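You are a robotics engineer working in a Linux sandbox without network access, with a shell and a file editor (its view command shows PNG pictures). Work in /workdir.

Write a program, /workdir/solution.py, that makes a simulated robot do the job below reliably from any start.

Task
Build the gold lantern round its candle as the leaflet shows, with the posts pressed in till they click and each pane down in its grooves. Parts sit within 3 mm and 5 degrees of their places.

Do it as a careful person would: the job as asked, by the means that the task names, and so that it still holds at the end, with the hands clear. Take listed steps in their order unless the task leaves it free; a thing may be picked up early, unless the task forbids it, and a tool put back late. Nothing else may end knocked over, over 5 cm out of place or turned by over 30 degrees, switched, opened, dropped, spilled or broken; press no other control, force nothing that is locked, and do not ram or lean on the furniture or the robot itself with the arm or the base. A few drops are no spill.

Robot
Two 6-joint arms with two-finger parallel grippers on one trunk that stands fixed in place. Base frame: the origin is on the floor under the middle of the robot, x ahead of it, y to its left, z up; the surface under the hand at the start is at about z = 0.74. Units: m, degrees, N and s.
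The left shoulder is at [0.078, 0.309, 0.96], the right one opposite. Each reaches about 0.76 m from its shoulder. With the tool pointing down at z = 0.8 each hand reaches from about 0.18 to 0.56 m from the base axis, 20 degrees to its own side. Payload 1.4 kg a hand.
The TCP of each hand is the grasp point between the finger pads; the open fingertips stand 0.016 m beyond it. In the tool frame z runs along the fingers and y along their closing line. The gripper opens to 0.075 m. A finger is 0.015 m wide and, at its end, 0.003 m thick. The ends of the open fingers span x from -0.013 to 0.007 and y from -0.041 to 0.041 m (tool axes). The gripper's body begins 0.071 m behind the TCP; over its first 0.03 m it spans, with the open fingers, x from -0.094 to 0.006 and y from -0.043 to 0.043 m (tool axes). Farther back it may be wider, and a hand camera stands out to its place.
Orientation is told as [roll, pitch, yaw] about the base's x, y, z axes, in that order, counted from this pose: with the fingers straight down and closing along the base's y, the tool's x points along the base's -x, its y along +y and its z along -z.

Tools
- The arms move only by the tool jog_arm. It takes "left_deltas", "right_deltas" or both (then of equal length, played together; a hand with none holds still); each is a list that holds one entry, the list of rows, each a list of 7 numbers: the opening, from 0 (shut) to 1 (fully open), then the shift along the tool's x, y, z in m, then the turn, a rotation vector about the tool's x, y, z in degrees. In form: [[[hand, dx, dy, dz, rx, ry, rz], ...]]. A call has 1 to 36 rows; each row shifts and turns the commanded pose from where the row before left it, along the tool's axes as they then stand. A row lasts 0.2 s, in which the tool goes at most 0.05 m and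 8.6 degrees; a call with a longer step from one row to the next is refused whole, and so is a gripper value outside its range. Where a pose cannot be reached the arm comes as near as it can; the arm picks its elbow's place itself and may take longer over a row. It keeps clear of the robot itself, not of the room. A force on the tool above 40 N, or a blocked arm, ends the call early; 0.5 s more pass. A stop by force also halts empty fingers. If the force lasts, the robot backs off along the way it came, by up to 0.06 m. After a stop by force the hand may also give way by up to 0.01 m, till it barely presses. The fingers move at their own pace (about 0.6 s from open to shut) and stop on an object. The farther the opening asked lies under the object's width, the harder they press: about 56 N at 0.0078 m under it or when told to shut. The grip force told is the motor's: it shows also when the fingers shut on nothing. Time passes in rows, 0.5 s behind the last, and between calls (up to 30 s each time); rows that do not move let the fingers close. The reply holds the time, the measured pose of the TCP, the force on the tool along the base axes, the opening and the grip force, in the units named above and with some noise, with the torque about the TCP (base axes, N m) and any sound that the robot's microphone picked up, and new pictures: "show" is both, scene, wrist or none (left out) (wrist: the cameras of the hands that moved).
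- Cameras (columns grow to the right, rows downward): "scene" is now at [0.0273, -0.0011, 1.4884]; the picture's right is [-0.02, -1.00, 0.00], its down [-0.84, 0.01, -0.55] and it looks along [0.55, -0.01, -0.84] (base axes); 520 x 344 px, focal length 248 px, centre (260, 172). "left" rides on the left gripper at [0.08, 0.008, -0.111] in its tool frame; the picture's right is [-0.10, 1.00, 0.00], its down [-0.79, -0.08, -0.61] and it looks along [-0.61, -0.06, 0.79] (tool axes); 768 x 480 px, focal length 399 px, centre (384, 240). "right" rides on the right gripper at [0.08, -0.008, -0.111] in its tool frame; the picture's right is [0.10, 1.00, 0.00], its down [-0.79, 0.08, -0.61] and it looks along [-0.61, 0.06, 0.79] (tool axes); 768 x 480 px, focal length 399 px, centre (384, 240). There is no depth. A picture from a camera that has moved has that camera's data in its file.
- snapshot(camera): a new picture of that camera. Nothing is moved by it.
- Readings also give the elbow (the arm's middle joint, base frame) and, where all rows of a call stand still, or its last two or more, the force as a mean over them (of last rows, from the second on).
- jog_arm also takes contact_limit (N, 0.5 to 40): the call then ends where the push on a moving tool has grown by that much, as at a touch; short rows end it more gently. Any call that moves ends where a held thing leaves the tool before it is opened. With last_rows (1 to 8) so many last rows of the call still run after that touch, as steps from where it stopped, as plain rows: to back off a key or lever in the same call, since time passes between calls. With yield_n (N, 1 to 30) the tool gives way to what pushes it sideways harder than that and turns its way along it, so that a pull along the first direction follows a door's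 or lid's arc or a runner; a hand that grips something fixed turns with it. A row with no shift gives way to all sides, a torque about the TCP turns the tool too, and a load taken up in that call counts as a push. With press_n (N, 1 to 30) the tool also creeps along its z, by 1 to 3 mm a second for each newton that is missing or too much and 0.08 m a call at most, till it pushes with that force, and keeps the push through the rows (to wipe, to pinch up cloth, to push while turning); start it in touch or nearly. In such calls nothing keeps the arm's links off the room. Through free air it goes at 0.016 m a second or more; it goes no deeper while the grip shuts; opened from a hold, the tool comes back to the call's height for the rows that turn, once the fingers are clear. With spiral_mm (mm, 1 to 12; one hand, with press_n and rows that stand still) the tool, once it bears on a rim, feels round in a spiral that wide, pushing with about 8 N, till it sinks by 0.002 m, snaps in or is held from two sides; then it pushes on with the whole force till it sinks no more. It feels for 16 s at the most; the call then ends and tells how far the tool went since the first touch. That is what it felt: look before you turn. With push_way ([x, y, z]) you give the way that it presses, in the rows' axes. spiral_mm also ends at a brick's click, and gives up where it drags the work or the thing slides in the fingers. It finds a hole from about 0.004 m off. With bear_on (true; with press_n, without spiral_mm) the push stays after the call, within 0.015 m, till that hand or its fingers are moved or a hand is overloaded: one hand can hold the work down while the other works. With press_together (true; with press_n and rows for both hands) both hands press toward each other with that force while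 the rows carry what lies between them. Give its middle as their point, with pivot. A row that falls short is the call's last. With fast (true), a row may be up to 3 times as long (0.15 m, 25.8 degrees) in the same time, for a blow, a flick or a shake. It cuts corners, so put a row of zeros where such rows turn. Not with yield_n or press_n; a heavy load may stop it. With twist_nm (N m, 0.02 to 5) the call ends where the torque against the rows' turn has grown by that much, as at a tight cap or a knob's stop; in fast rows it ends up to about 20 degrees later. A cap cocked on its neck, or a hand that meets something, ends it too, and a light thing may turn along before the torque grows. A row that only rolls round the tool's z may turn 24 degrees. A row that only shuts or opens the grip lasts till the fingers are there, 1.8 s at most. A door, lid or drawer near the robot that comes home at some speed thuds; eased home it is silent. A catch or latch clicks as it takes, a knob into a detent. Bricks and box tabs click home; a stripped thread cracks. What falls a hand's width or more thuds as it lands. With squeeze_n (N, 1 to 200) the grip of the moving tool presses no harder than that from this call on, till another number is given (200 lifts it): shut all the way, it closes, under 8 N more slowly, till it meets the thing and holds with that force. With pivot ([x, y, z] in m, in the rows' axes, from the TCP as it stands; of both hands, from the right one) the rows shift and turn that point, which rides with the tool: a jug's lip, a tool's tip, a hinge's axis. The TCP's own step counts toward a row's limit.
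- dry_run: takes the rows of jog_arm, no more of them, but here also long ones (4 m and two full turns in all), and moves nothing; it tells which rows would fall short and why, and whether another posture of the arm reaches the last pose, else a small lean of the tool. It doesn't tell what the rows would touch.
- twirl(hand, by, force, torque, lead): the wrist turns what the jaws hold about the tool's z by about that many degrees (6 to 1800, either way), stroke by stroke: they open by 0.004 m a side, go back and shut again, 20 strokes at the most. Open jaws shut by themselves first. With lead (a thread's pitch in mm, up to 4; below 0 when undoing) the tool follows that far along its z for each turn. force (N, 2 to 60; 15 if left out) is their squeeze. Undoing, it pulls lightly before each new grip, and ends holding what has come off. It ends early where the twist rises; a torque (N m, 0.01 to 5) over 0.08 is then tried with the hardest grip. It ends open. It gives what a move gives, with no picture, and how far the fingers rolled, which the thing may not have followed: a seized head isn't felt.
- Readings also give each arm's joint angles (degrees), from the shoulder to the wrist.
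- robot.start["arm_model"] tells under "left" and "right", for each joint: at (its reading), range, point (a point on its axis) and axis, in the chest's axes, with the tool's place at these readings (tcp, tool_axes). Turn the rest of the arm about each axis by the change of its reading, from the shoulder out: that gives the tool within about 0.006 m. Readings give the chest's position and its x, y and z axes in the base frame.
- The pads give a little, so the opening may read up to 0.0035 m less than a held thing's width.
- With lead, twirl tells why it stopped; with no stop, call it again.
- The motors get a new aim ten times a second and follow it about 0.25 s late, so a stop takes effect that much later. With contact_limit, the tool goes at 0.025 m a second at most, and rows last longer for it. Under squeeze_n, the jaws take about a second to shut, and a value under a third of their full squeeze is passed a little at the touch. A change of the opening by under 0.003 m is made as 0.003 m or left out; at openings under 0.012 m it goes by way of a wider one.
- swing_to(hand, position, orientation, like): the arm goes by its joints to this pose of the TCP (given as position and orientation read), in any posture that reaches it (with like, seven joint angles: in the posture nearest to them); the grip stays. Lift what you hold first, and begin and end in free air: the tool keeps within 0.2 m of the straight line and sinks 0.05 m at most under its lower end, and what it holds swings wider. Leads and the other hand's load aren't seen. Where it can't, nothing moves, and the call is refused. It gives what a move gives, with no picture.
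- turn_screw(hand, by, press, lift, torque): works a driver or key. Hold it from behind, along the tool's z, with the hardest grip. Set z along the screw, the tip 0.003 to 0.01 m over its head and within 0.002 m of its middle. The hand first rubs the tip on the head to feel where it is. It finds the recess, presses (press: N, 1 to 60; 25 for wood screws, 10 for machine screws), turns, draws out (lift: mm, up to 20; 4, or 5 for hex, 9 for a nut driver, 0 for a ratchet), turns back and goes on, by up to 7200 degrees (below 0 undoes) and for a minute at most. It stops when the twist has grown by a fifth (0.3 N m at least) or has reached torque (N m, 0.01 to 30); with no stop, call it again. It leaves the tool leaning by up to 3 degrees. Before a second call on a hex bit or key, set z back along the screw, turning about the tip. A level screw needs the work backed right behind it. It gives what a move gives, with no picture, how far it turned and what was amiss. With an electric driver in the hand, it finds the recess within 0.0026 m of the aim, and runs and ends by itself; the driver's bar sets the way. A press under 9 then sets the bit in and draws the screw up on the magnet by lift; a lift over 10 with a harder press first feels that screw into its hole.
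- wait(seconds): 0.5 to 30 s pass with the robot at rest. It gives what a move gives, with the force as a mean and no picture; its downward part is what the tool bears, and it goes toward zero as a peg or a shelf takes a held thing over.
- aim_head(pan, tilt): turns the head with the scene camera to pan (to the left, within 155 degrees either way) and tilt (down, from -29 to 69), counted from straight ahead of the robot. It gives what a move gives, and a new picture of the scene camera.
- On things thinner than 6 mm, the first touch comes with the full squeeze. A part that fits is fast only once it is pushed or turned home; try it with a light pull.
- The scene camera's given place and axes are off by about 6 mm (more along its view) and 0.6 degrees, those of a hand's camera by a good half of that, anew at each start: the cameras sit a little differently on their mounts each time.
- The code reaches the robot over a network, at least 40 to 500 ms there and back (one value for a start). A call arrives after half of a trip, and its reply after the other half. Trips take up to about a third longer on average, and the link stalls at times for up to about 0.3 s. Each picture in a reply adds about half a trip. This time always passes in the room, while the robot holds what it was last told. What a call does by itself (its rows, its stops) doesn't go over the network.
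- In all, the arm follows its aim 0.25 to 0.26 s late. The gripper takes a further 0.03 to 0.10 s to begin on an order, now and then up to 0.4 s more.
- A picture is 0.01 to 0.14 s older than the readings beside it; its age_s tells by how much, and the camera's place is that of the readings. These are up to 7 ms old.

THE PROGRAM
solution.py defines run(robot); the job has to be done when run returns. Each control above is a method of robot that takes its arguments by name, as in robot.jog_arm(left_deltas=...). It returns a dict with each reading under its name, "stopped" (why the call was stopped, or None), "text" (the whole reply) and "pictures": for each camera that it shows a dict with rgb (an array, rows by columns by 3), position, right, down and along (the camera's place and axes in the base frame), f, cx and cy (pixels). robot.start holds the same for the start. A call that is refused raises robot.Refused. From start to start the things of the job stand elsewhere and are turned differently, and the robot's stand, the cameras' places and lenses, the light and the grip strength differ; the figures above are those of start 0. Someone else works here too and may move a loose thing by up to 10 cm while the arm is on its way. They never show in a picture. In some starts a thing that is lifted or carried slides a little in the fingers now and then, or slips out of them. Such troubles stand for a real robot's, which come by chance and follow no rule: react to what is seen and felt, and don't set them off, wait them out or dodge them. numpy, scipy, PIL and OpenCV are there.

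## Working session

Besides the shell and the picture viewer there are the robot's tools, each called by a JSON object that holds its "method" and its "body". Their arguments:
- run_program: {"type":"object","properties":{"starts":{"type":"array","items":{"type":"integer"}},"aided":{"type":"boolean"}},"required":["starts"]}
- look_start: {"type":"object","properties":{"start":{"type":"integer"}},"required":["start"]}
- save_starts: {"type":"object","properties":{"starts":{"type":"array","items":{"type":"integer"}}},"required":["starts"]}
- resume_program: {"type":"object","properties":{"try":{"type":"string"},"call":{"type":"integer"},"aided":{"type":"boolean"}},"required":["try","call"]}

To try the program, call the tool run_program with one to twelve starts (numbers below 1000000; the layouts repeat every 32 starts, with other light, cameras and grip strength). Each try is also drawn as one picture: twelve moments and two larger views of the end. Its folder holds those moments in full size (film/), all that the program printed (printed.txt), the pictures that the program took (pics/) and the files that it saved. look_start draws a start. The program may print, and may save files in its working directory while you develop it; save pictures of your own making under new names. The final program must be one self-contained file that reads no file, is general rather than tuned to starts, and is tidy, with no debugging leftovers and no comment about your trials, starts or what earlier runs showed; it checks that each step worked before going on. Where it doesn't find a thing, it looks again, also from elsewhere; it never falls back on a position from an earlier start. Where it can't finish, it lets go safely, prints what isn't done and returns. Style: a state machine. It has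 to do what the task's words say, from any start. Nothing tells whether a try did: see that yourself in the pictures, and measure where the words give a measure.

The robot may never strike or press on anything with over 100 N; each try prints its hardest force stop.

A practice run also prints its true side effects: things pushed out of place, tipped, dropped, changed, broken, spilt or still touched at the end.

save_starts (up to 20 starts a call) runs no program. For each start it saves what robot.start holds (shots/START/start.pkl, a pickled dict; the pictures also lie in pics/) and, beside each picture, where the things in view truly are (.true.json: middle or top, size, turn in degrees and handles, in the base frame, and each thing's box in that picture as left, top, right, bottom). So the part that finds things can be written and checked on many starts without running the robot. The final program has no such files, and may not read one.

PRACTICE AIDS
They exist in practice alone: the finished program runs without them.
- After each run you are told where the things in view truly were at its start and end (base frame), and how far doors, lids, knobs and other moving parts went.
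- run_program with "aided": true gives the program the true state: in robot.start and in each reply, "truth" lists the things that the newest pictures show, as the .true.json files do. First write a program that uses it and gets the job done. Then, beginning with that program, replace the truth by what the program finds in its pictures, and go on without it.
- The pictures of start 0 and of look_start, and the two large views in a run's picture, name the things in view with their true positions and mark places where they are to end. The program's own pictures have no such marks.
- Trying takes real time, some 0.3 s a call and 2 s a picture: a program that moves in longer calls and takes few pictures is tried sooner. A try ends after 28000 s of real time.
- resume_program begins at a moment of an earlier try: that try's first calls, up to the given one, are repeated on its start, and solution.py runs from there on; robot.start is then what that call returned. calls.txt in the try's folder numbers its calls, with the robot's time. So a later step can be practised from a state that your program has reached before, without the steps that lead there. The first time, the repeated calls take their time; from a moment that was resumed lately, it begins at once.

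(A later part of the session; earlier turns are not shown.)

View /workdir/runs/064_start116/film.png

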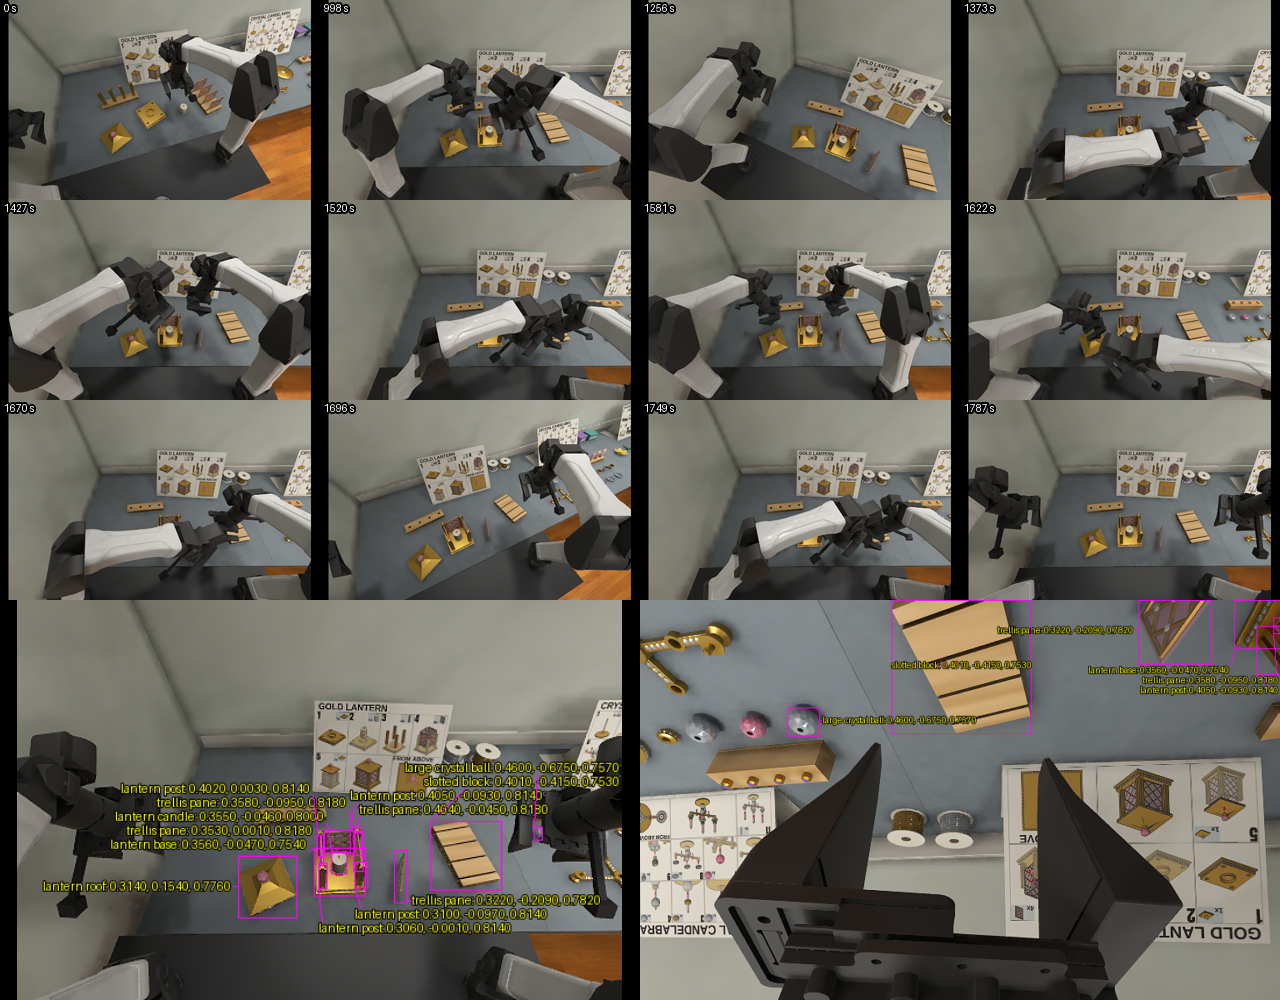

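View /workdir/runs/064_start119/film.png

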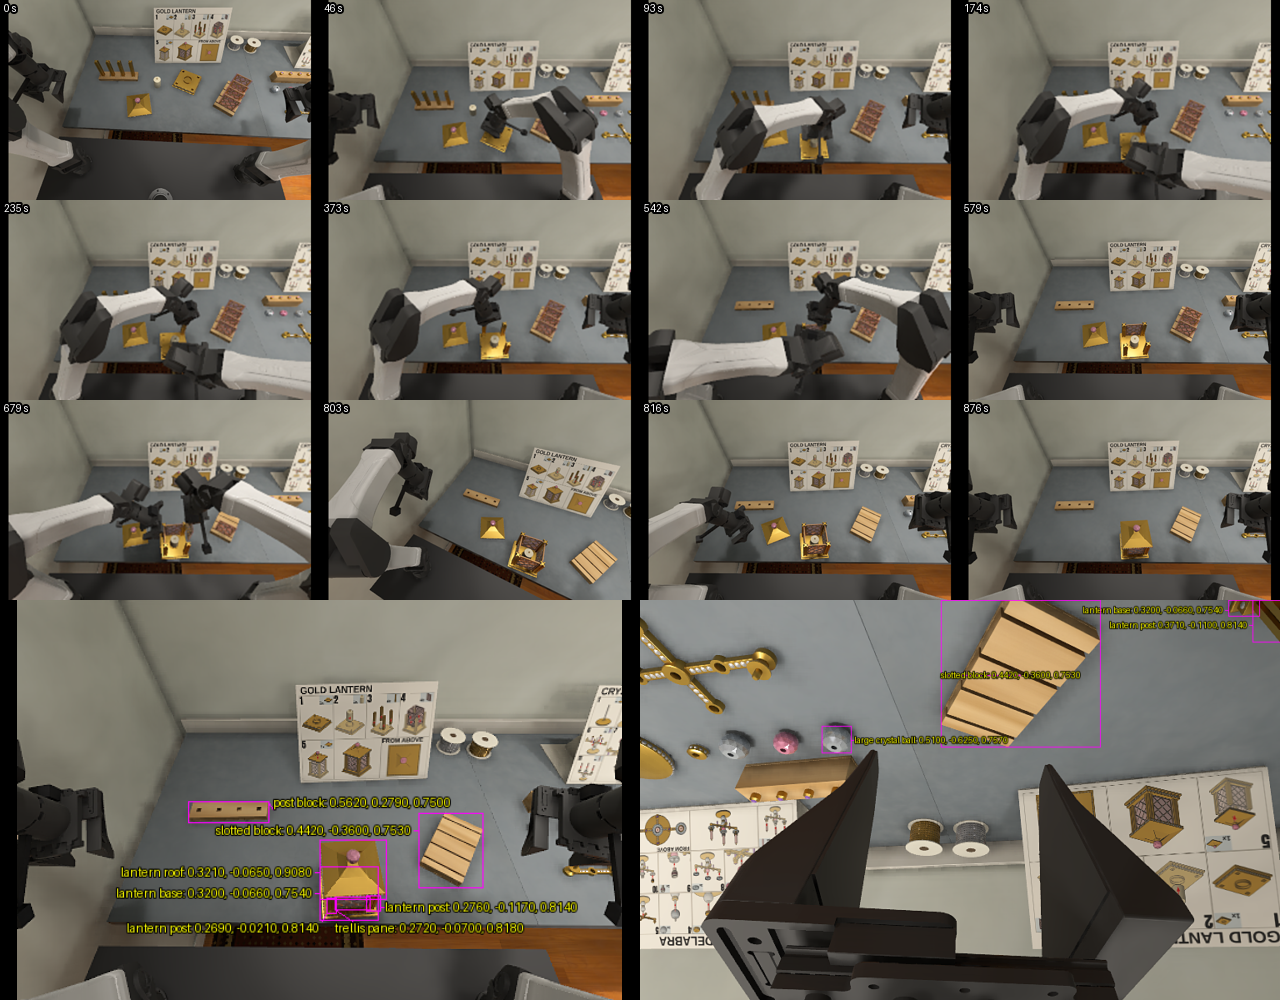

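```bash
cd /workdir && wc -l src/*.py && cat src/58_hunt.py src/60_machine.py
```

```text
    18 src/00_head.py
    94 src/10_geometry.py
    91 src/12_kinematics.py
    78 src/20_shapes_core.py
    21 src/22_gripper.py
    70 src/24_parts.py
   127 src/26_bulk.py
   106 src/28_belief.py
   217 src/30_vision.py
   115 src/32_search.py
   178 src/40_arm.py
    86 src/44_route.py
   230 src/48_bench.py
   251 src/52_plan.py
   303 src/56_skills.py
   172 src/57_flat.py
   171 src/58_hunt.py
   281 src/60_machine.py
  2609 total
# --------------------------------------------------------------------------
# Hunting for a thing that is lost, and may have fallen
# --------------------------------------------------------------------------
# A thing's colour, the height of its middle, and points (mm) that fill its outline.
BODIES = {"candle": ("wax", 0.031, np.vstack([round_points(15, z, 8) for z in (4, 22, 40, 58)])),
          "post": ("gold", 0.0535, np.vstack([corners(5, 5, z) for z in range(-8, 120, 14)])),
          "pane": ("trellis", 0.0585, lattice(range(-39, 40, 13), [0], range(4, 117, 18))),
          "roof": ("gold", 0.012, np.vstack([border(57, 57, 8, 20), border(30, 30, 20, 30)])),
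          "base": ("gold", 0.01, np.vstack([border(60, 60, 15, 20), border(30, 30, 20, 30)])),
          "post block": ("wood", 0.01, border(110, 23, 15, 18)),
          "pane block": ("wood", 0.013, border(50, 90, 20, 18))}
ROUND_PANE = border(49, 65, 0, 18)[:, [0, 2, 1]] + [0, 0, 58.5]


class Clue:
    """What a picture tells of lost things: where their colours show without a known
    thing to account for them, and how far each pixel sees."""

    def __init__(self, bench, view):
        camera, maps = view.camera.pose(), colour_maps(view)
        self.view, self.back, self.step = view, inv(camera), view.size[0] // 190
        pixels = np.stack(np.meshgrid(*(np.arange(0, size, self.step) for size in view.size)), -1)
        far = carry(camera, view.rays(pixels.reshape(-1, 2)) * 2)

        def depth(shape, T, margin):
            parts = first_hit(shape.solids, carry(inv(T), camera[:3, 3]), carry(inv(T), far), margin)
            return parts.reshape(pixels.shape[:2]) * 2

        depths = {thing: depth(thing.shape, thing.pose(), 0.003) for thing in bench.placed()}
        self.depth, self.maps = np.min([depth(*screen) for screen in bench.screens()] + list(depths.values()), 0), {}
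        for kind, (colour, _, _) in BODIES.items():
            self.maps[kind] = sample(cv2.blur(maps[colour], (self.step, self.step)), pixels) * 1.6 - 0.6
            for thing in depths:
                if thing.kind == kind or colour in ("gold", "wood"):
                    self.maps[kind][(depths[thing] < 2) & (self.maps[kind] > 0.1)] = 0.1

    def matches(self, kind, points):
        """From 1 down to -0.6, how well points show a kind's colour. What is hidden counts 0."""
        seen = carry(self.back, points)
        cells = np.rint(self.view.pixels(seen) / self.step).astype(int)
        within = np.clip(cells, 0, np.array(self.depth.shape[::-1]) - 1)
        cell, depth = (within[..., 1], within[..., 0]), seen[..., 2]
        return self.maps[kind][cell] * ((cells == within).all(-1) & (depth > 0.03) & (depth < self.depth[cell] + 0.01))


def backing(bench, kind, clues, poses):
    """How much the clues speak for each pose. The colour should show on the thing,
    but not all round it, and it should not have been there all along."""
    body = BODIES[kind][2]
    points = moved_balls(poses, balls((body, 0)))[..., :3]
    halo = points.mean(1)[:, None] + round_points(np.linalg.norm(body - body.mean(0), axis=1).max() + 30, 0, 10) / 1000
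    if kind == "pane":
        halo = moved_balls(poses, balls((ROUND_PANE, 0)))[..., :3]
    scores = [clue.matches(kind, points).mean(1) - np.maximum(clue.matches(kind, halo), 0).mean(1) for clue in clues]
    old = np.maximum(bench.first_clue.matches(kind, points), 0).mean(1) if bench.first_clue else 0.0
    return (np.mean(scores, 0) - old) * np.sqrt(len(clues))


def likeliest_poses(bench, thing, clues, refuted):
    """Poses that the clues speak for, the best first. They touch something, keep away
    from refuted points, and rather lie flat and near where the thing was last."""
    middle, random, others = shift(z=BODIES[thing.kind][1]), bench.random, bench.clutter([thing])
    others.floor = TABLE
    upright = shift(z=-BOXES[thing.kind][0][2] / 1000)
    rests = np.array([upright] + (UPSET_ROOF if thing is bench.roof else [LYING.get(thing.kind, upright)])) @ middle

    def poses(values):
        """Values are x, y, the height over a flat rest, two leans, the yaw and the rest's number."""
        T = turns(2, values[:, 5]) @ rests[values[:, 6].astype(int)]
        T[:, :3, :3] = Rotation.from_rotvec(values[:, 3:6] * [1, 1, 0], degrees=True).as_matrix() @ T[:, :3, :3]
        T[:, :3, 3] = values[:, :3] + (T[:, 2:3, 3] + TABLE) * Z
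        return T @ inv(middle)

    def scores(values, fuss=1.0):
        T, lean = poses(values), np.hypot(values[:, 3], values[:, 4])
        rows = moved_balls(T, BALLS[thing.kind])
        unlikely = ramp(np.abs(others.gaps(rows)), 0.004, 0.03) + ramp(lean, 0, 8) * 0.08 + lean / 900
        unlikely += ramp(others.gaps(rows + [0, 0, 0.01, 0]), -0.006, -0.01) + np.abs(values[:, 2]) * 0.6
        unlikely += np.linalg.norm(values[:, :2] - thing.point()[:2], axis=1) / 2
        unlikely += (values[:, 0] < bench.edge) | (values[:, 0] > 0.72) | (np.abs(values[:, 1]) > 0.6)
        for point in refuted:
            unlikely += ramp(np.linalg.norm(values[:, :2] - point[:2], axis=1), 0.07, 0.03) * 0.6
        return backing(bench, thing.kind, clues, T) - unlikely * np.c_[fuss]

    values = random.uniform((bench.edge, -0.6, 0, 0, 0, -180, 0), (0.72, 0.6, 0, 0, 0, 180, len(rests)), (20000, 7))
    values[:, 6] //= 1
    values[:10000, :2] = thing.point()[:2] + random.normal(size=(10000, 2)) * 0.07
    values[:8000, 2:5] = random.uniform((0, -60, -60), (0.06, 60, 60), (8000, 3))
    values[:4000, :2] = bench.base.point()[:2] + random.normal(size=(4000, 2)) * 0.035
    values[:4000, 2:5] *= np.c_[np.full(4000, 2.7), random.random((4000, 1)) * [1, 1]]
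    merits, best = scores(values, [1, 0.3]), np.zeros((16, 7))
    for k in range(len(best)):
        best[k] = values[merits[k % 2].argmax()]
        merits[:, np.linalg.norm((values - best[k]) * [1, 1, 1, 0, 0, 0.0005, 1], axis=1) < 0.025] = -np.inf
    for size in np.geomspace(1, 0.08, 20):
        steps = random.normal(size=(len(best), 100, 7)) * size * [0.02, 0.02, 0.015, 15, 15, 30, 0]
        steps *= (random.random(steps.shape) < 0.6) * (np.arange(100) > 0)[:, None]
        merits = scores((best[:, None] + steps).reshape(-1, 7)).reshape(len(best), -1)
        best, merits = best + steps[np.arange(len(best)), merits.argmax(1)], merits.max(1)
    best = best[np.argsort(-merits)]
    flat = (np.hypot(best[:, 3], best[:, 4]) < 7) & (best[:, 2] < 0.008)
    best[flat, 2:5] = 0
    return poses(best), flat


def free_places(bench, thing):
    """The places made for a thing that no other one is in, as (parent, pose on it)."""
    places = {"candle": [(bench.base, [CANDLE_PLACE])], "roof": [(bench.base, [ROOF_PLACE])],
              "post": [(bench.base, SOCKETS), (bench.post_block, POST_HOLES)],
              "pane": [(bench.base, GROOVES), (bench.pane_block, PANE_SLOTS)]}.get(thing.kind, [])
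    return [(parent, place) for parent, spots in places for place in spots if parent.placed() and not any(
        other is not thing and norm(other.local[:3, 3] - place[:3, 3]) < 0.01 for other in bench.family(parent)[1:])]


def pose_guesses(bench, thing, clues, refuted):
    """What to try for a lost thing, as (parent, pose on it, doubt, pivot)."""
    middle, guesses, taken = Z * BODIES[thing.kind][1], [], []
    for T, flat in zip(*likeliest_poses(bench, thing, clues, refuted)):
        body = carry(T, BODIES[thing.kind][2] / 1000)
        if len(taken) == 6 or any(cdist(body, other).min(1).mean() < 0.004 for other in taken):
            continue
        taken.append(body)
        if thing.kind not in FALLEN:
            turn = wrap(yaw_of(T) - yaw_of(thing.pose()), PERIODS[thing.kind])
            T = T @ spin(yaw_of(thing.pose()) + turn - yaw_of(T))
        sigma = doubt(4, 0.7, 0.7, 4) if flat else doubt(4, 4, 5, 5)
        variants = sorted((T, T @ about(middle, pose(rot(Y * 180)))), key=lean_of)
        if thing is bench.roof:
            variants = [about(carry(T, middle), spin(turn)) @ T for turn in (0, -22, 22)]
        elif thing.kind not in ("candle", "post") or lean_of(T) < 45:
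            variants = variants[:1]
        guesses += [(ROOM, T, sigma, pose(T[:3, :3].T, middle)) for T in variants]
    for parent, place in free_places(bench, thing):
        if norm((parent.pose() @ place)[:2, 3] - thing.point()[:2]) < 0.04:
            guesses.append((parent, place, bench.stray_in(parent), np.eye(4)))
    return guesses


def look_over(bench, points, across):
    """Views of some points: from the head, from one free hand across a direction, and from the other crosswise."""
    arms = [arm for arm in bench.arms if not bench.family(arm)]
    for arm in sorted(arms, key=lambda arm: norm(points.mean(0) - arm_foot(arm.side))):
        arm.asked_opening = FULL_OPENING
        with contextlib.suppress(Trouble):
            bench.travel(arm, *best_views(bench, arm, points.mean(0), points, across))
            across = heading(bearing(points.mean(0) - arm.camera.point()))
    views = [bench.scene_view()] + [arm.view() for arm in arms]
    bench.judge(views)
    return views


def hunt(bench, thing):
    """Look for a lost thing all round with the head, then closely at the likeliest places."""
    clues, refuted = [Clue(bench, bench.scene_view(pan)) for pan in (25, -25)], []
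    for attempt in range(6):
        points = carry(likeliest_poses(bench, thing, clues, refuted)[0][0], BODIES[thing.kind][2] / 1000)
        across = heading(bench.random.uniform(0, 180)) if attempt else None
        views, guesses = look_over(bench, points + Z * 0.005, across), []
        clues += [Clue(bench, view) for view in views]
        for parent, local, sigma, pivot in pose_guesses(bench, thing, clues, refuted):
            T = parent.pose() @ local
            score = backing(bench, thing.kind, clues[1 - len(views):], T[None])[0]
            if norm(carry(T, Z * BODIES[thing.kind][1]) - points.mean(0)) < 0.1:
                guesses.append((min(score, 0.3) + 0.15 * (parent is not ROOM), parent, local, sigma, pivot))
        if bench.try_poses(thing, views, guesses, 0.95):
            thing.misses = 0
            return
        refuted += [points.mean(0)] * (attempt % 2)
    raise Trouble(f"the {thing.kind} is not found")


# --------------------------------------------------------------------------
# The state machine. Each state is a method that returns the next one.
# --------------------------------------------------------------------------
TROUBLES_IN_A_ROW, TROUBLES_IN_ALL, REGRIPS, REARRANGEMENTS = 10, 40, (4, 7), 8


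class Builder:
    def __init__(self, robot):
        self.robot, self.bench = robot, Bench(robot)
        self.done, self.sited, self.drawn = [], False, {}

    def run(self, state):
        troubles = 0
        while state:
            try:
                state = state()
            except (Trouble, self.robot.Refused) as trouble:
                print("Trouble:", trouble)
                troubles, self.bench.troubles = troubles + 1, self.bench.troubles + 1
                hopeful = self.bench.troubles < TROUBLES_IN_A_ROW and troubles < TROUBLES_IN_ALL
                state = self.recover if hopeful else self.give_up

    def survey(self):
        """Find what is not where it is believed to be: first with the hands where they are, then with them aside."""
        bench, before = self.bench, self.bench.base.pose()
        for aside in (False, True)[bench.edge is None:]:
            for arm in bench.arms[:2 * aside]:
                bench.park(arm)
            view = bench.scene_view()
            bench.edge = bench.edge or table_edge(view)
            if aside and not any(map(bench.family, bench.arms)):
                bench.fixtures.update(**find_leaflet(view), **find_wall(view))
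            seen, missing = bench.judge([view]) if bench.placed() else ([], [])
            for thing in bench.things:
                support, loose = bench.support(thing, seen, missing), thing.parent is ROOM
                if loose and thing.misses < 2 and (support > 0 or thing.kind in PERIODS and bench.search(thing, view)):
                    thing.loosen(thing.sigma * thing.misses)
                elif aside and (thing.misses > 1 or loose and support < 0):
                    if (thing not in self.done or thing is bench.candle) and thing.parent not in bench.arms:
                        thing.lose()
        if not bench.first_clue and bench.placed() == bench.things:
            bench.first_clue = Clue(bench, view)
        self.sited &= bool(distance(before, bench.base.pose()) < 0.025)
        for arm in bench.arms:
            bench.look(arm)
        return self.decide

    def decide(self):
        bench = self.bench
        if not all(thing.known for thing in bench.things):
            return self.find
        if bench.candle.misses > 2:
            raise Trouble("the candle is no longer seen in its place")
        if not self.sited:
            return self.site_base
        for parts, state in (([bench.candle], self.set_candle), (bench.posts, self.set_post),
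                             (bench.panes, self.set_pane), ([bench.roof], self.set_roof)):
            if any(part not in self.done for part in parts):
                return state
        return self.inspect

    def find(self):
        """Look for a lost thing from elsewhere."""
        thing = next(thing for thing in self.bench.things if not thing.known)
        for arm in self.bench.arms:
            self.bench.park(arm)
        hunt(self.bench, thing)
        if thing in self.done and thing.parent is ROOM:
            self.done.remove(thing)
        return self.decide

    def site_base(self):
        bench, base = self.bench, self.bench.base
        cost, site = best_site(bench, bench.family(base))
        if bench.candle.parent is ROOM and base.parent is ROOM:
            if best_site(bench, [base, bench.candle])[0] < cost - 0.3:
                return self.set_candle
        if base.parent is not ROOM or distance(site, base.pose()) > 0.001 and self.choose([base], ROOM, [site]):
            job = self.fetch([base], ROOM, [site])
            lower_base(job)
            job.let_go()
        self.sited = True
        return self.decide

    def set_candle(self):
        job = self.fetch([self.bench.candle], self.bench.base, [CANDLE_PLACE])
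        lower(job, 0.009)
        return self.finish(job)

    def set_post(self):
        job = self.fetch_next(self.bench.posts, SOCKETS, self.bench.left)
        if insert_post(job):
            self.progress(job.thing)
        job.let_go()
        return self.decide

    def set_pane(self):
        job = self.fetch_next(self.bench.panes, GROOVES, self.bench.right)
        slide_pane(job)
        return self.finish(job)

    def set_roof(self):
        job = self.fetch([self.bench.roof], self.bench.base, [ROOF_PLACE])
        lower_roof(job)
        return self.finish(job)

    def inspect(self):
        bench = self.bench
        for arm in bench.arms:
            bench.park(arm)
        if bench.roof in bench.judge([bench.scene_view()])[1]:
            self.done.remove(bench.roof)
            raise Trouble("the roof is not seen on the lantern")
        print("The lantern is built.")

    def recover(self):
        """Stop pushing, let go of what is not being carried, and get clear."""
        bench = self.bench
        for arm in bench.arms:
            self.feel(arm)
            arm.relax()
            if not bench.family(arm) and arm.asked_opening == 0:
                arm.grip(arm.opening + 0.02)
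            back_off(bench, arm)
        for arm in bench.arms:
            if any(thing.misses > 2 for thing in bench.family(arm)[:1]):
                bench.park(arm)
                self.release(arm)
        return self.find if any(thing.misses and not thing.known for thing in bench.things) else self.survey

    def give_up(self):
        """Put back what is in the hands, take them aside, and tell what is not done."""
        bench = self.bench
        for arm in bench.arms:
            for step in (self.feel, self.put_back, self.release, bench.park):
                try:
                    step(arm)
                except (Trouble, self.robot.Refused) as trouble:
                    print("Trouble:", trouble)
        left = [part.kind for part in (bench.candle, *bench.posts, *bench.panes, bench.roof) if part not in self.done]
        counts = [f"{kind} ({left.count(kind)})" for kind in dict.fromkeys(left)]
        print("Not done:", ", ".join(counts) or "the last check")

    def feel(self, arm):
        """Check by the opening that a hand still has its load."""
        for thing in self.bench.family(arm)[:1]:
            if arm.holds(arm.handling.width):
                thing.loosen(SLACK[thing.kind] * 6 * thing.misses)
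            else:
                print(f"The {thing.kind} has slipped out of the fingers.")
                thing.lose()
                arm.weight = 0.0

    def put_back(self, arm):
        for thing in self.bench.family(arm)[:1]:
            job = Carry(self.bench, thing, *arm.source)
            lower(job, DEPTHS.get(getattr(job.onto, "kind", None), 0.0))
            job.let_go()

    def release(self, arm):
        """Lower what is still held onto whatever is under it, and open the fingers."""
        load = self.bench.load(arm)
        if load:
            tools = np.array([shift(z=-k) @ arm.pose() for k in np.arange(0, 0.3, 0.004)])
            gaps = self.bench.obstacles(arm).gaps(arm_balls(arm.frames(arm.joints_for(tools)), arm.opening, load))
            arm.move(tools[np.argmax(gaps < 0.002)])
            arm.weight = 0.0
            self.bench.family(arm)[0].lose()
        if arm.asked_opening == 0:
            arm.grip(arm.opening + 0.02)
            back_off(self.bench, arm)

    def progress(self, part):
        self.done.append(part)
        self.bench.troubles = 0
        for arm in self.bench.arms:
            arm.unreached.clear()

    def finish(self, job):
        job.let_go()
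        if not job.seated():
            raise Trouble(f"the {job.thing.kind} does not sit in its place")
        self.progress(job.thing)
        return self.decide

    def choose(self, things, onto, places):
        """The easiest of these things to take to the first of these places that any can be taken to:
        (arm, thing, tool pose in its frame, place), or None."""
        arms = [arm for arm in self.bench.arms if not self.bench.family(arm)]
        for place in places if arms else ():
            options = [(*best_grip(self.bench, thing, onto.pose() @ place, arms), thing) for thing in things]
            cost, arm, hold, thing = min(options, key=lambda option: option[0])
            if cost < np.inf:
                return arm, thing, hold, place
        return None

    def fetch(self, things, onto, places):
        """Have one of these things in a hand, so held that it can be set in at one of these places."""
        bench, thing = self.bench, things[0]
        if thing.parent in bench.arms and bench.troubles in REGRIPS:
            self.put_back(thing.parent)
        for count in itertools.count():
            if thing.parent in bench.arms:
                break
            choice = self.choose(things, onto, places)
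            if choice:
                arm, thing, hold, place = choice
                take(bench, arm, thing, hold)
                places = [place] + places
            elif count < REARRANGEMENTS and handling_of(thing) is not HANDLING[thing.kind]:
                self.rearrange(thing, [onto.pose() @ place for place in places])
            else:
                raise Trouble(f"no hand can take a {thing.kind} to its place")
        for place in places:
            job = Carry(bench, thing, onto, place)
            if job.cost < np.inf:
                return job
        self.put_back(thing.parent)
        raise Trouble(f"the {thing.kind} cannot be set in as it was held")

    def rearrange(self, thing, goals):
        """One step to make a fallen thing easier to take: lay it down elsewhere, slide it, or tip it up."""
        bench = self.bench
        if thing.kind == "pane":
            cost, holder, stop, arm, hold, station = best_stop(bench, thing, goals[0])
            if cost == np.inf:
                raise Trouble("there is no stop to tip the pane up against")
            x, y, z, _, _, yaw = offset(inv(stop @ BEFORE_STOP) @ face_of(thing))
            if max(abs(x) / 14, abs(y) / 14, z / 4, abs(wrap(yaw, 180)) / 14) < 1:
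                return tip_up(bench, arm, thing, holder, stop, hold)
            return slide_flat(bench, thing, station)
        cost, arm, hold, left, rest = best_rest(bench, thing, goals, bench.arms)
        if cost < np.inf:
            take(bench, arm, thing, hold)
            job = Carry(bench, thing, ROOM, left)
            lower(job, 0.0)
            job.let_go(rest if thing is bench.roof else None)
        elif thing.kind in PRESSING:
            slide_flat(bench, thing, best_clearing(bench, thing))
        else:
            raise Trouble(f"no hand can take the fallen {thing.kind}")

    def fetch_next(self, parts, places, arm):
        """Fetch the next post or pane: one that has strayed, else one from its block. The far places come first."""
        bench, base = self.bench, self.bench.base
        filled = [part.local[:3, 3] for part in parts if part.parent is base]
        places = [place for place in places if all(norm(place[:3, 3] - spot) > 0.01 for spot in filled)]
        places.sort(key=lambda place: bench.whim() / 4 - norm((base.pose() @ place)[:2, 3] - arm_foot(arm.side)[:2]))
        parts = [part for part in parts if part not in self.done]
        for part in parts:
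            if part.parent is base:
                return self.fetch([part], base, [part.local] + places)
            if part.parent in (ROOM, *bench.arms):
                return self.fetch([part], base, places)
        return self.fetch(self.bring_in_reach(parts, base.pose() @ places[0], arm), base, places)

    def bring_in_reach(self, parts, goal, arm):
        """Draw a block nearer if some of its parts are hard to take, and put it back
        for the last part. Gives the parts that may be taken now."""
        bench, block = self.bench, parts[0].parent
        if block not in self.drawn and len(parts) > 1:
            worst = max(best_grip(bench, part, goal, bench.arms)[0] for part in parts)
            cost, handle, way = best_draw(bench, arm, parts, goal) if worst > 1.6 + bench.troubles else [np.inf] * 3
            if cost < worst:
                self.drawn[block] = handle, block.point()
                drag_block(bench, arm, handle, way)
        if block in self.drawn:
            handle, home = self.drawn[block]
            if parts != [handle]:
                return [part for part in parts if part is not handle]
            for leeway in (LEEWAY, LEEWAY, LEEWAY + 0.01):
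                way = (home - block.point()) * [1, 1, 0]
                short = way - unit(way) * leeway
                if norm(way) > leeway + 0.007 and best_drag(bench, arm, handle, short)[0] < np.inf:
                    drag_block(bench, arm, handle, short)
        return parts


def run(robot):
    builder = Builder(robot)
    builder.run(builder.survey)
```

```bash
cd /workdir && cat src/32_search.py src/24_parts.py src/28_belief.py
```

```text
# --------------------------------------------------------------------------
# Searching the whole table for a thing by its colours
# --------------------------------------------------------------------------
CELL = 0.004
SEARCH_X, SEARCH_Y = np.arange(0.2, 0.83, CELL), np.arange(-0.59, 0.59, CELL)
LEANING = pose(rot(-X * 27))


def colour_maps(view):
    """How much each pixel has the colour of each material, judged against the table."""
    spots = np.array([(x, y, TABLE) for x in np.arange(0.26, 0.62, 0.01) for y in np.arange(-0.4, 0.4, 0.01)])
    pixels = view.pixels(carry(inv(view.camera.pose()), spots))
    pixels = pixels[view.inside(pixels)]
    tints = sample(view.tints, pixels[None])[0] if len(pixels) > 50 else view.tints[::9, ::9].reshape(-1, 3)
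    tints = tints[tints[:, 2] >= np.percentile(tints[:, 2], 90) - 0.9]
    table = np.median(tints[tints[:, 0] <= np.median(tints[:, 0])], 0)
    warm, rosy, light = cv2.split(view.tints - table)
    gold = ramp(rosy, -0.15, -0.3) * ramp(warm, 0.35, 0.6)
    pink = ramp(rosy, 0.0, 0.08) * ramp(warm, 0.12, 0.28)
    wood = ramp(warm, 0.28, 0.42) * (1 - gold) * (1 - pink)
    cream = ramp(light, 0.15, 0.4) * ramp(warm, 0.08, 0.16) * ramp(warm, 0.5, 0.35)
    bare = ramp(np.abs(warm), 0.25, 0.15) * ramp(light, -0.9, -0.6)
    wax = ramp(light, -0.4, 0.0) * ramp(warm, 0.08, 0.16) * ramp(warm, 0.5, 0.35) * (1 - pink)
    paper = ramp(light, 0.1, 0.7) * ramp(warm, 0.5, 0.3)
    plain = ramp(light, -0.7, -0.5) * ramp(warm, -0.1, -0.05) * ramp(warm, 0.25, 0.2)
    glass = cv2.blur(ramp(rosy, 0.03, 0.09) * ramp(warm, 0.08, 0.15), (3, 3))
    bar = cv2.getStructuringElement(cv2.MORPH_ELLIPSE, (view.size[0] // 100 * 2 + 1,) * 2)
    return {"bluish": plain * np.clip((0.07 - warm) / 0.04, -1, 1), "tinted": ramp(warm, 0.15, 0.35),
            "gold": gold, "pink": pink, "wood": wood, "cream": cream, "wax": wax, "bare": bare, "paper": paper,
            "trellis": cv2.morphologyEx(glass, cv2.MORPH_CLOSE, bar)}


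def colour_on_table(view, colour, xs, ys):
    spots = lattice(xs, ys, [TABLE]).reshape(len(xs), -1, 3)
    return sample(colour_maps(view)[colour], view.pixels(carry(inv(view.camera.pose()), spots)))


def table_edge(view):
    """How near the robot the table is seen to reach."""
    xs = np.arange(0.36, 0.19, -0.003)
    bare = colour_on_table(view, "bare", xs, np.arange(-0.4, 0.4, 0.005)).mean(1)
    return xs[np.append(bare[:-1] > 0.2, False).argmin()]


def find_wall(view):
    """The wall on the left begins where the table's colour ends."""
    ys = np.arange(NEAREST_WALL, 0.7, 0.004)
    bluish = colour_on_table(view, "bluish", np.arange(0.25, 0.72, 0.01), ys).mean(0)
    return {"wall": shift(y=ys[np.cumsum(bluish).argmax()]) @ WALL_FACE}


def colour_pattern(kind):
    """Groups of points (mm) on and round a thing, each with a colour and a
    weight, which is negative where that colour should not be."""
    ball = lattice((-6, 6), (-6, 6), (58,))
    if kind == "base":
        return [("gold", 0.5, border(56, 56, 20, 28)), ("gold", 0.5, lattice((-30, 0, 30), (-30, 0, 30), (20,))),
                ("gold", -0.7, border(78, 78, 10, 30)), ("pink", -1.0, ball)]
    if kind == "roof":
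        return [("gold", 0.6, border(54, 54, 12, 27)), ("pink", 0.4, ball), ("gold", -0.7, border(74, 74, 5, 30))]
    if kind == "candle":
        return [("cream", 1.0, np.vstack([round_points(11, z, 6) for z in (40, 60)])),
                ("cream", -1.0, round_points(45, 40, 16))]
    if kind == "post":
        return [("gold", 1.0, lattice((0,), (0,), range(0, 121, 12))),
                ("gold", -0.9, lattice((-20, 20), (-20, 20), range(0, 121, 24)))]
    if kind == "pane":
        return [("pink", 1.0, lattice((-30, -10, 10, 30), (0,), range(12, 110, 19))),
                ("tinted", -0.7, lattice((-55, 55), (0,), range(0, 121, 24))),
                ("tinted", -0.3, lattice((-30, 0, 30), (0,), (-12, 130)))]
    half_x, half_y, height = {"post block": (115, 28, 20), "pane block": (55, 95, 26)}[kind]
    return [("tinted", 0.5, border(half_x - 8, half_y - 8, height, 25)),
            ("wood", 0.5, border(half_x - 8, half_y - 8, height, 25)),
            ("wood", -0.7, border(half_x + 12, half_y + 12, height / 2, 25))]


def colour_search(view, pattern, yaws, count):
    """The likeliest places on the table for a pattern: (score, x, y, yaw)."""
    maps, back, layers = colour_maps(view), inv(view.camera.pose()), {}
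    pad = int(max(np.linalg.norm(points[:, :2], axis=1).max() for _, _, points in pattern) / 1000 / CELL) + 1
    rows, columns = len(SEARCH_X), len(SEARCH_Y)
    xs, ys = (axis[0] + CELL * np.arange(-pad, len(axis) + pad) for axis in (SEARCH_X, SEARCH_Y))
    grid = np.stack(np.meshgrid(xs, ys, [TABLE], indexing="ij"), -1)[:, :, 0]
    scores = np.zeros((len(yaws), rows, columns), np.float32)
    for colour, weight, points in pattern:
        for point in points:
            key = colour, round(point[2] / 5) * 0.005
            if key not in layers:
                pixels = view.pixels(carry(back, grid + Z * key[1]))
                layers[key] = (sample(maps[colour], pixels) * view.inside(pixels)).astype(np.float32)
            for score, yaw in zip(scores, yaws):
                i, j = np.rint((rot(Z * yaw) @ point)[:2] / 1000 / CELL).astype(int) + pad
                score += layers[key][i:i + rows, j:j + columns] * (weight / len(points))
    found = []
    for _ in range(count):
        k, i, j = np.unravel_index(scores.argmax(), scores.shape)
        found.append((float(scores[k, i, j]), SEARCH_X[i], SEARCH_Y[j], yaws[k]))
        scores[:, max(i - 10, 0):i + 11, max(j - 10, 0):j + 11] = -1
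    return found


def find_leaflet(view):
    """The leaflet as a fixture, if it shows."""
    def rim(half_width, low):
        points = np.vstack([lattice(range(-200, 201, 25), [0], [low]),
                            lattice((-half_width, half_width), [0], range(20, 280, 25))])
        return carry(LEANING, points)

    picture = carry(LEANING, lattice((115, 140, 165), [0], (30, 55, 80)))
    pattern = [("paper", 1.0, rim(202, 8)), ("paper", -1.0, rim(224, -14)), ("gold", 0.3, picture)]
    return {"leaflet": standing(x, y, yaw, TABLE) @ LEANING @ shift(y=0.025)
            for score, x, y, yaw in colour_search(view, pattern, np.arange(-120, -59, 3), 1)
            if score > 0.45 and x > 0.48}


def base_shape():
    side = [line((-63, 63, 19.8), (63, 63, 19.8), 4.5), line((-67.6, 67.6, 1.3), (67.6, 67.6, 1.3), 6),
            line((63, 63, 6), (63, 63, 19.8)), outline(corners(6.35, 6.35, 20, 48, 48), 3)]
    rings = [circle(24.85, 29, 36), circle(22.3, 29, 36), circle(24.9, 20, 36)]
    solids = [block(67.6, 67.6, 1, 5), block(63, 63, 5, 19.8), cylinder(24.85, 20, 29)]
    return Shape(solids, [fourfold(np.vstack(side))] + rings, warm=True)


def post_shape():
    """Its origin is at the shoulder, where the tenon begins."""
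    low, high, top = (corners(r, r, z, 5.75, 5.75) for r, z in ((3.25, 0), (3.25, 116), (2, 120)))
    ribs = [hull(np.array(low + high + top) @ rot(Z * 90 * k)) for k in range(4)]
    side = [line(low[k], high[k], 8, 3) for k in (1, 2, 3)]
    side += [line(a, b, 9, 1) for a, b in ((top[1], top[2]), (top[2], top[3]), (low[1], low[2]), (low[2], low[3]),
                                          (high[2], top[2]), ((-2.5, 5, 120), (2.5, 5, 120)))]
    side += [line((6, 6, -1), (6, 6, -10), 2.5), line((-4.2, 4.2, -13), (4.2, 4.2, -13), 2.5)]
    tenon = hull(corners(6, 6, 0) + corners(6, 6, -10) + corners(4.2, 4.2, -13))
    return Shape(ribs + [block(5, 5, 0, 120), tenon], [fourfold(np.vstack(side))], warm=True)


def pane_shape():
    """Its origin is at the middle of its lower edge, which runs along x."""
    def node(i, j):
        return 35.3 * i, 0, 3.2 + 37 * j
    wires = [line(node(i, 0), node(i, 3), 7, 4) for i in (-1, 1)]
    wires += [line(node(-1, j), node(1, j), 7, 4) for j in (0, 3)]
    wires += [line(node(i + 0.5, j + 0.5), node(i + a, j + b), 20, 7)
              for i in (-1, 0) for j in range(3) for a in (0, 1) for b in (0, 1)]
    wires = np.vstack(wires)

    def wire_flanks(eye):
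        way = np.cross(wires[:, 3:], eye - wires[:, :3])
        way = np.hstack([way / np.linalg.norm(way, axis=1)[:, None] * 0.00115, 0 * way])
        near = wires + [0, np.sign(eye[1]) * 0.0021, 0, 0, 0, 0]
        facing = abs(unit(eye - [0, 0, 0.06])[1]) > 0.2
        return np.vstack([near + way, near - way]) if facing else np.zeros((0, 6))
    return Shape([block(42.4, 2, 0, 117)], box_edges(42.4, 2, 0, 117, 4.5), wire_flanks)


def roof_shape():
    levels = [(63.1, 0), (63.6, 10.6), (30, 24), (10.9, 40)]
    side = [line((-a, a, z), (a, a, z), 5) for a, z in levels]
    side += [line((a, a, z), (b, b, w)) for (a, z), (b, w) in zip(levels, levels[1:])]
    rings = [corners(a, a, z) for a, z in levels]
    ball = np.vstack([round_points(13.6 * np.cos(k), 58.7 + 13.6 * np.sin(k), 8) for k in (-1.2, -0.4, 0.4, 1.2)])

    def ball_outline(eye):
        centre = Z * 0.0587
        way = unit(eye - centre)
        across = unit(np.cross(way, Z))
        R, ring = np.stack([across, np.cross(way, across), way]), circle(14.1, 0, 20)
        return np.hstack([ring[:, :3] @ R + centre, ring[:, 3:] @ R])
    solids = [hull(rings[0] + rings[1] + rings[2]), hull(rings[2] + rings[3]), hull(ball)]
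    return Shape(solids, [fourfold(np.vstack(side))], ball_outline, warm=True, faint=True)


def candle_shape():
    return Shape([cylinder(20, 0, 61.5), cylinder(3.5, 61.5, 80)], [circle(20, 0, 36), circle(20, 61.5, 36)],
                 lambda eye: np.vstack([flanks(20, 0, 61.5, eye), flanks(3, 63, 77, eye, 1.5)]))


def block_shape(half_x, half_y, height):
    return Shape([block(half_x, half_y, 0, height)], box_edges(half_x, half_y, 0, height, 6), warm=True)


SHAPES = {"base": base_shape(), "post": post_shape(), "pane": pane_shape(), "roof": roof_shape(),
          "candle": candle_shape(), "post block": block_shape(115, 28, 19.7),
          "pane block": block_shape(55, 95, 25.7)}


# --------------------------------------------------------------------------
# What is believed about the places of cameras, hands and things
# --------------------------------------------------------------------------
def doubt(across, up, tilt, yaw):
    """Standard deviations, in mm and degrees, of a nudge."""
    return np.array([across, across, up, tilt, tilt, yaw], float)


class Belief:
    """All estimated values, with their joint covariance."""

    def __init__(self):
        self.x, self.covariance = np.zeros(0), np.zeros((0, 0))

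    def add(self, sigma):
        slots = slice(len(self.x), len(self.x) + len(sigma))
        self.x = np.pad(self.x, (0, len(sigma)))
        self.covariance = np.pad(self.covariance, (0, len(sigma)))
        self.loosen(slots, sigma)
        return slots

    def loosen(self, slots, sigma, keep=1.0):
        """Keep a part of what is known of some values, and add doubt."""
        self.x[slots] *= keep
        self.covariance[slots] *= keep
        self.covariance[:, slots] *= keep
        self.covariance[slots, slots] += np.diag(np.square(sigma))

    def expect_small(self, slope, sigma):
        """Take it that slope @ x is zero, give or take sigma."""
        cross = self.covariance @ slope.T
        self.covariance -= cross @ np.linalg.solve(slope @ cross + sigma ** 2 * np.eye(len(slope)), cross.T)

    def save(self):
        return self.x.copy(), self.covariance.copy()

    def restore(self, saved):
        self.x, self.covariance = saved[0].copy(), saved[1].copy()


class Room:
    """The frame in which all poses are finally given."""

    def pose(self):
        return np.eye(4)

    def slope(self):
        return 0.0

    def loosen(self, sigma):
        pass


ROOM = Room()


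class Node:
    """Something whose pose, relative to a parent, is estimated."""

    def __init__(self, belief, sigma, local=np.eye(4)):
        self.belief, self.slots = belief, belief.add(sigma)
        self.parent, self.local, self.pivot = ROOM, local, np.eye(4)

    def relative(self, x):
        return self.local @ self.pivot @ nudge(x) @ inv(self.pivot)

    def pose(self):
        return self.parent.pose() @ self.relative(self.belief.x[self.slots])

    def point(self):
        return self.pose()[:3, 3]

    def slope(self):
        """The twist (m, radians, about the room's origin) for a unit change of each value."""
        x = self.belief.x[self.slots]
        above, slope = self.parent.pose(), np.zeros((6, len(self.belief.x))) + self.parent.slope()
        back = inv(above @ self.relative(x))
        for k, step in enumerate(np.eye(len(x)) * 1e-4):
            D = (above @ self.relative(x + step) @ back - np.eye(4)) * 1e4
            slope[:, self.slots.start + k] = [*D[:3, 3], D[2, 1], D[0, 2], D[1, 0]]
        return slope

    def loosen(self, sigma):
        self.belief.loosen(self.slots, sigma)


class Thing(Node):
    def __init__(self, belief, kind, shape=None):
        super().__init__(belief, np.zeros(6))
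        self.kind, self.shape = kind, shape or SHAPES[kind]
        self.known, self.sigma, self.misses = False, np.zeros(6), 0

    def put(self, parent, local, sigma, pivot=np.eye(4)):
        """Begin anew from this pose. The doubt applies in the frame pivot, given in the thing's."""
        self.parent, self.local, self.sigma, self.pivot, self.known = parent, local, sigma, pivot, True
        self.belief.loosen(self.slots, sigma, keep=0.0)

    def lose(self):
        """Give it up for lost, keeping only its last pose."""
        self.put(ROOM, self.pose(), np.zeros(6))
        self.known, self.misses = False, 2

    def placed(self):
        return self.known and (not isinstance(self.parent, Thing) or self.parent.placed())
```

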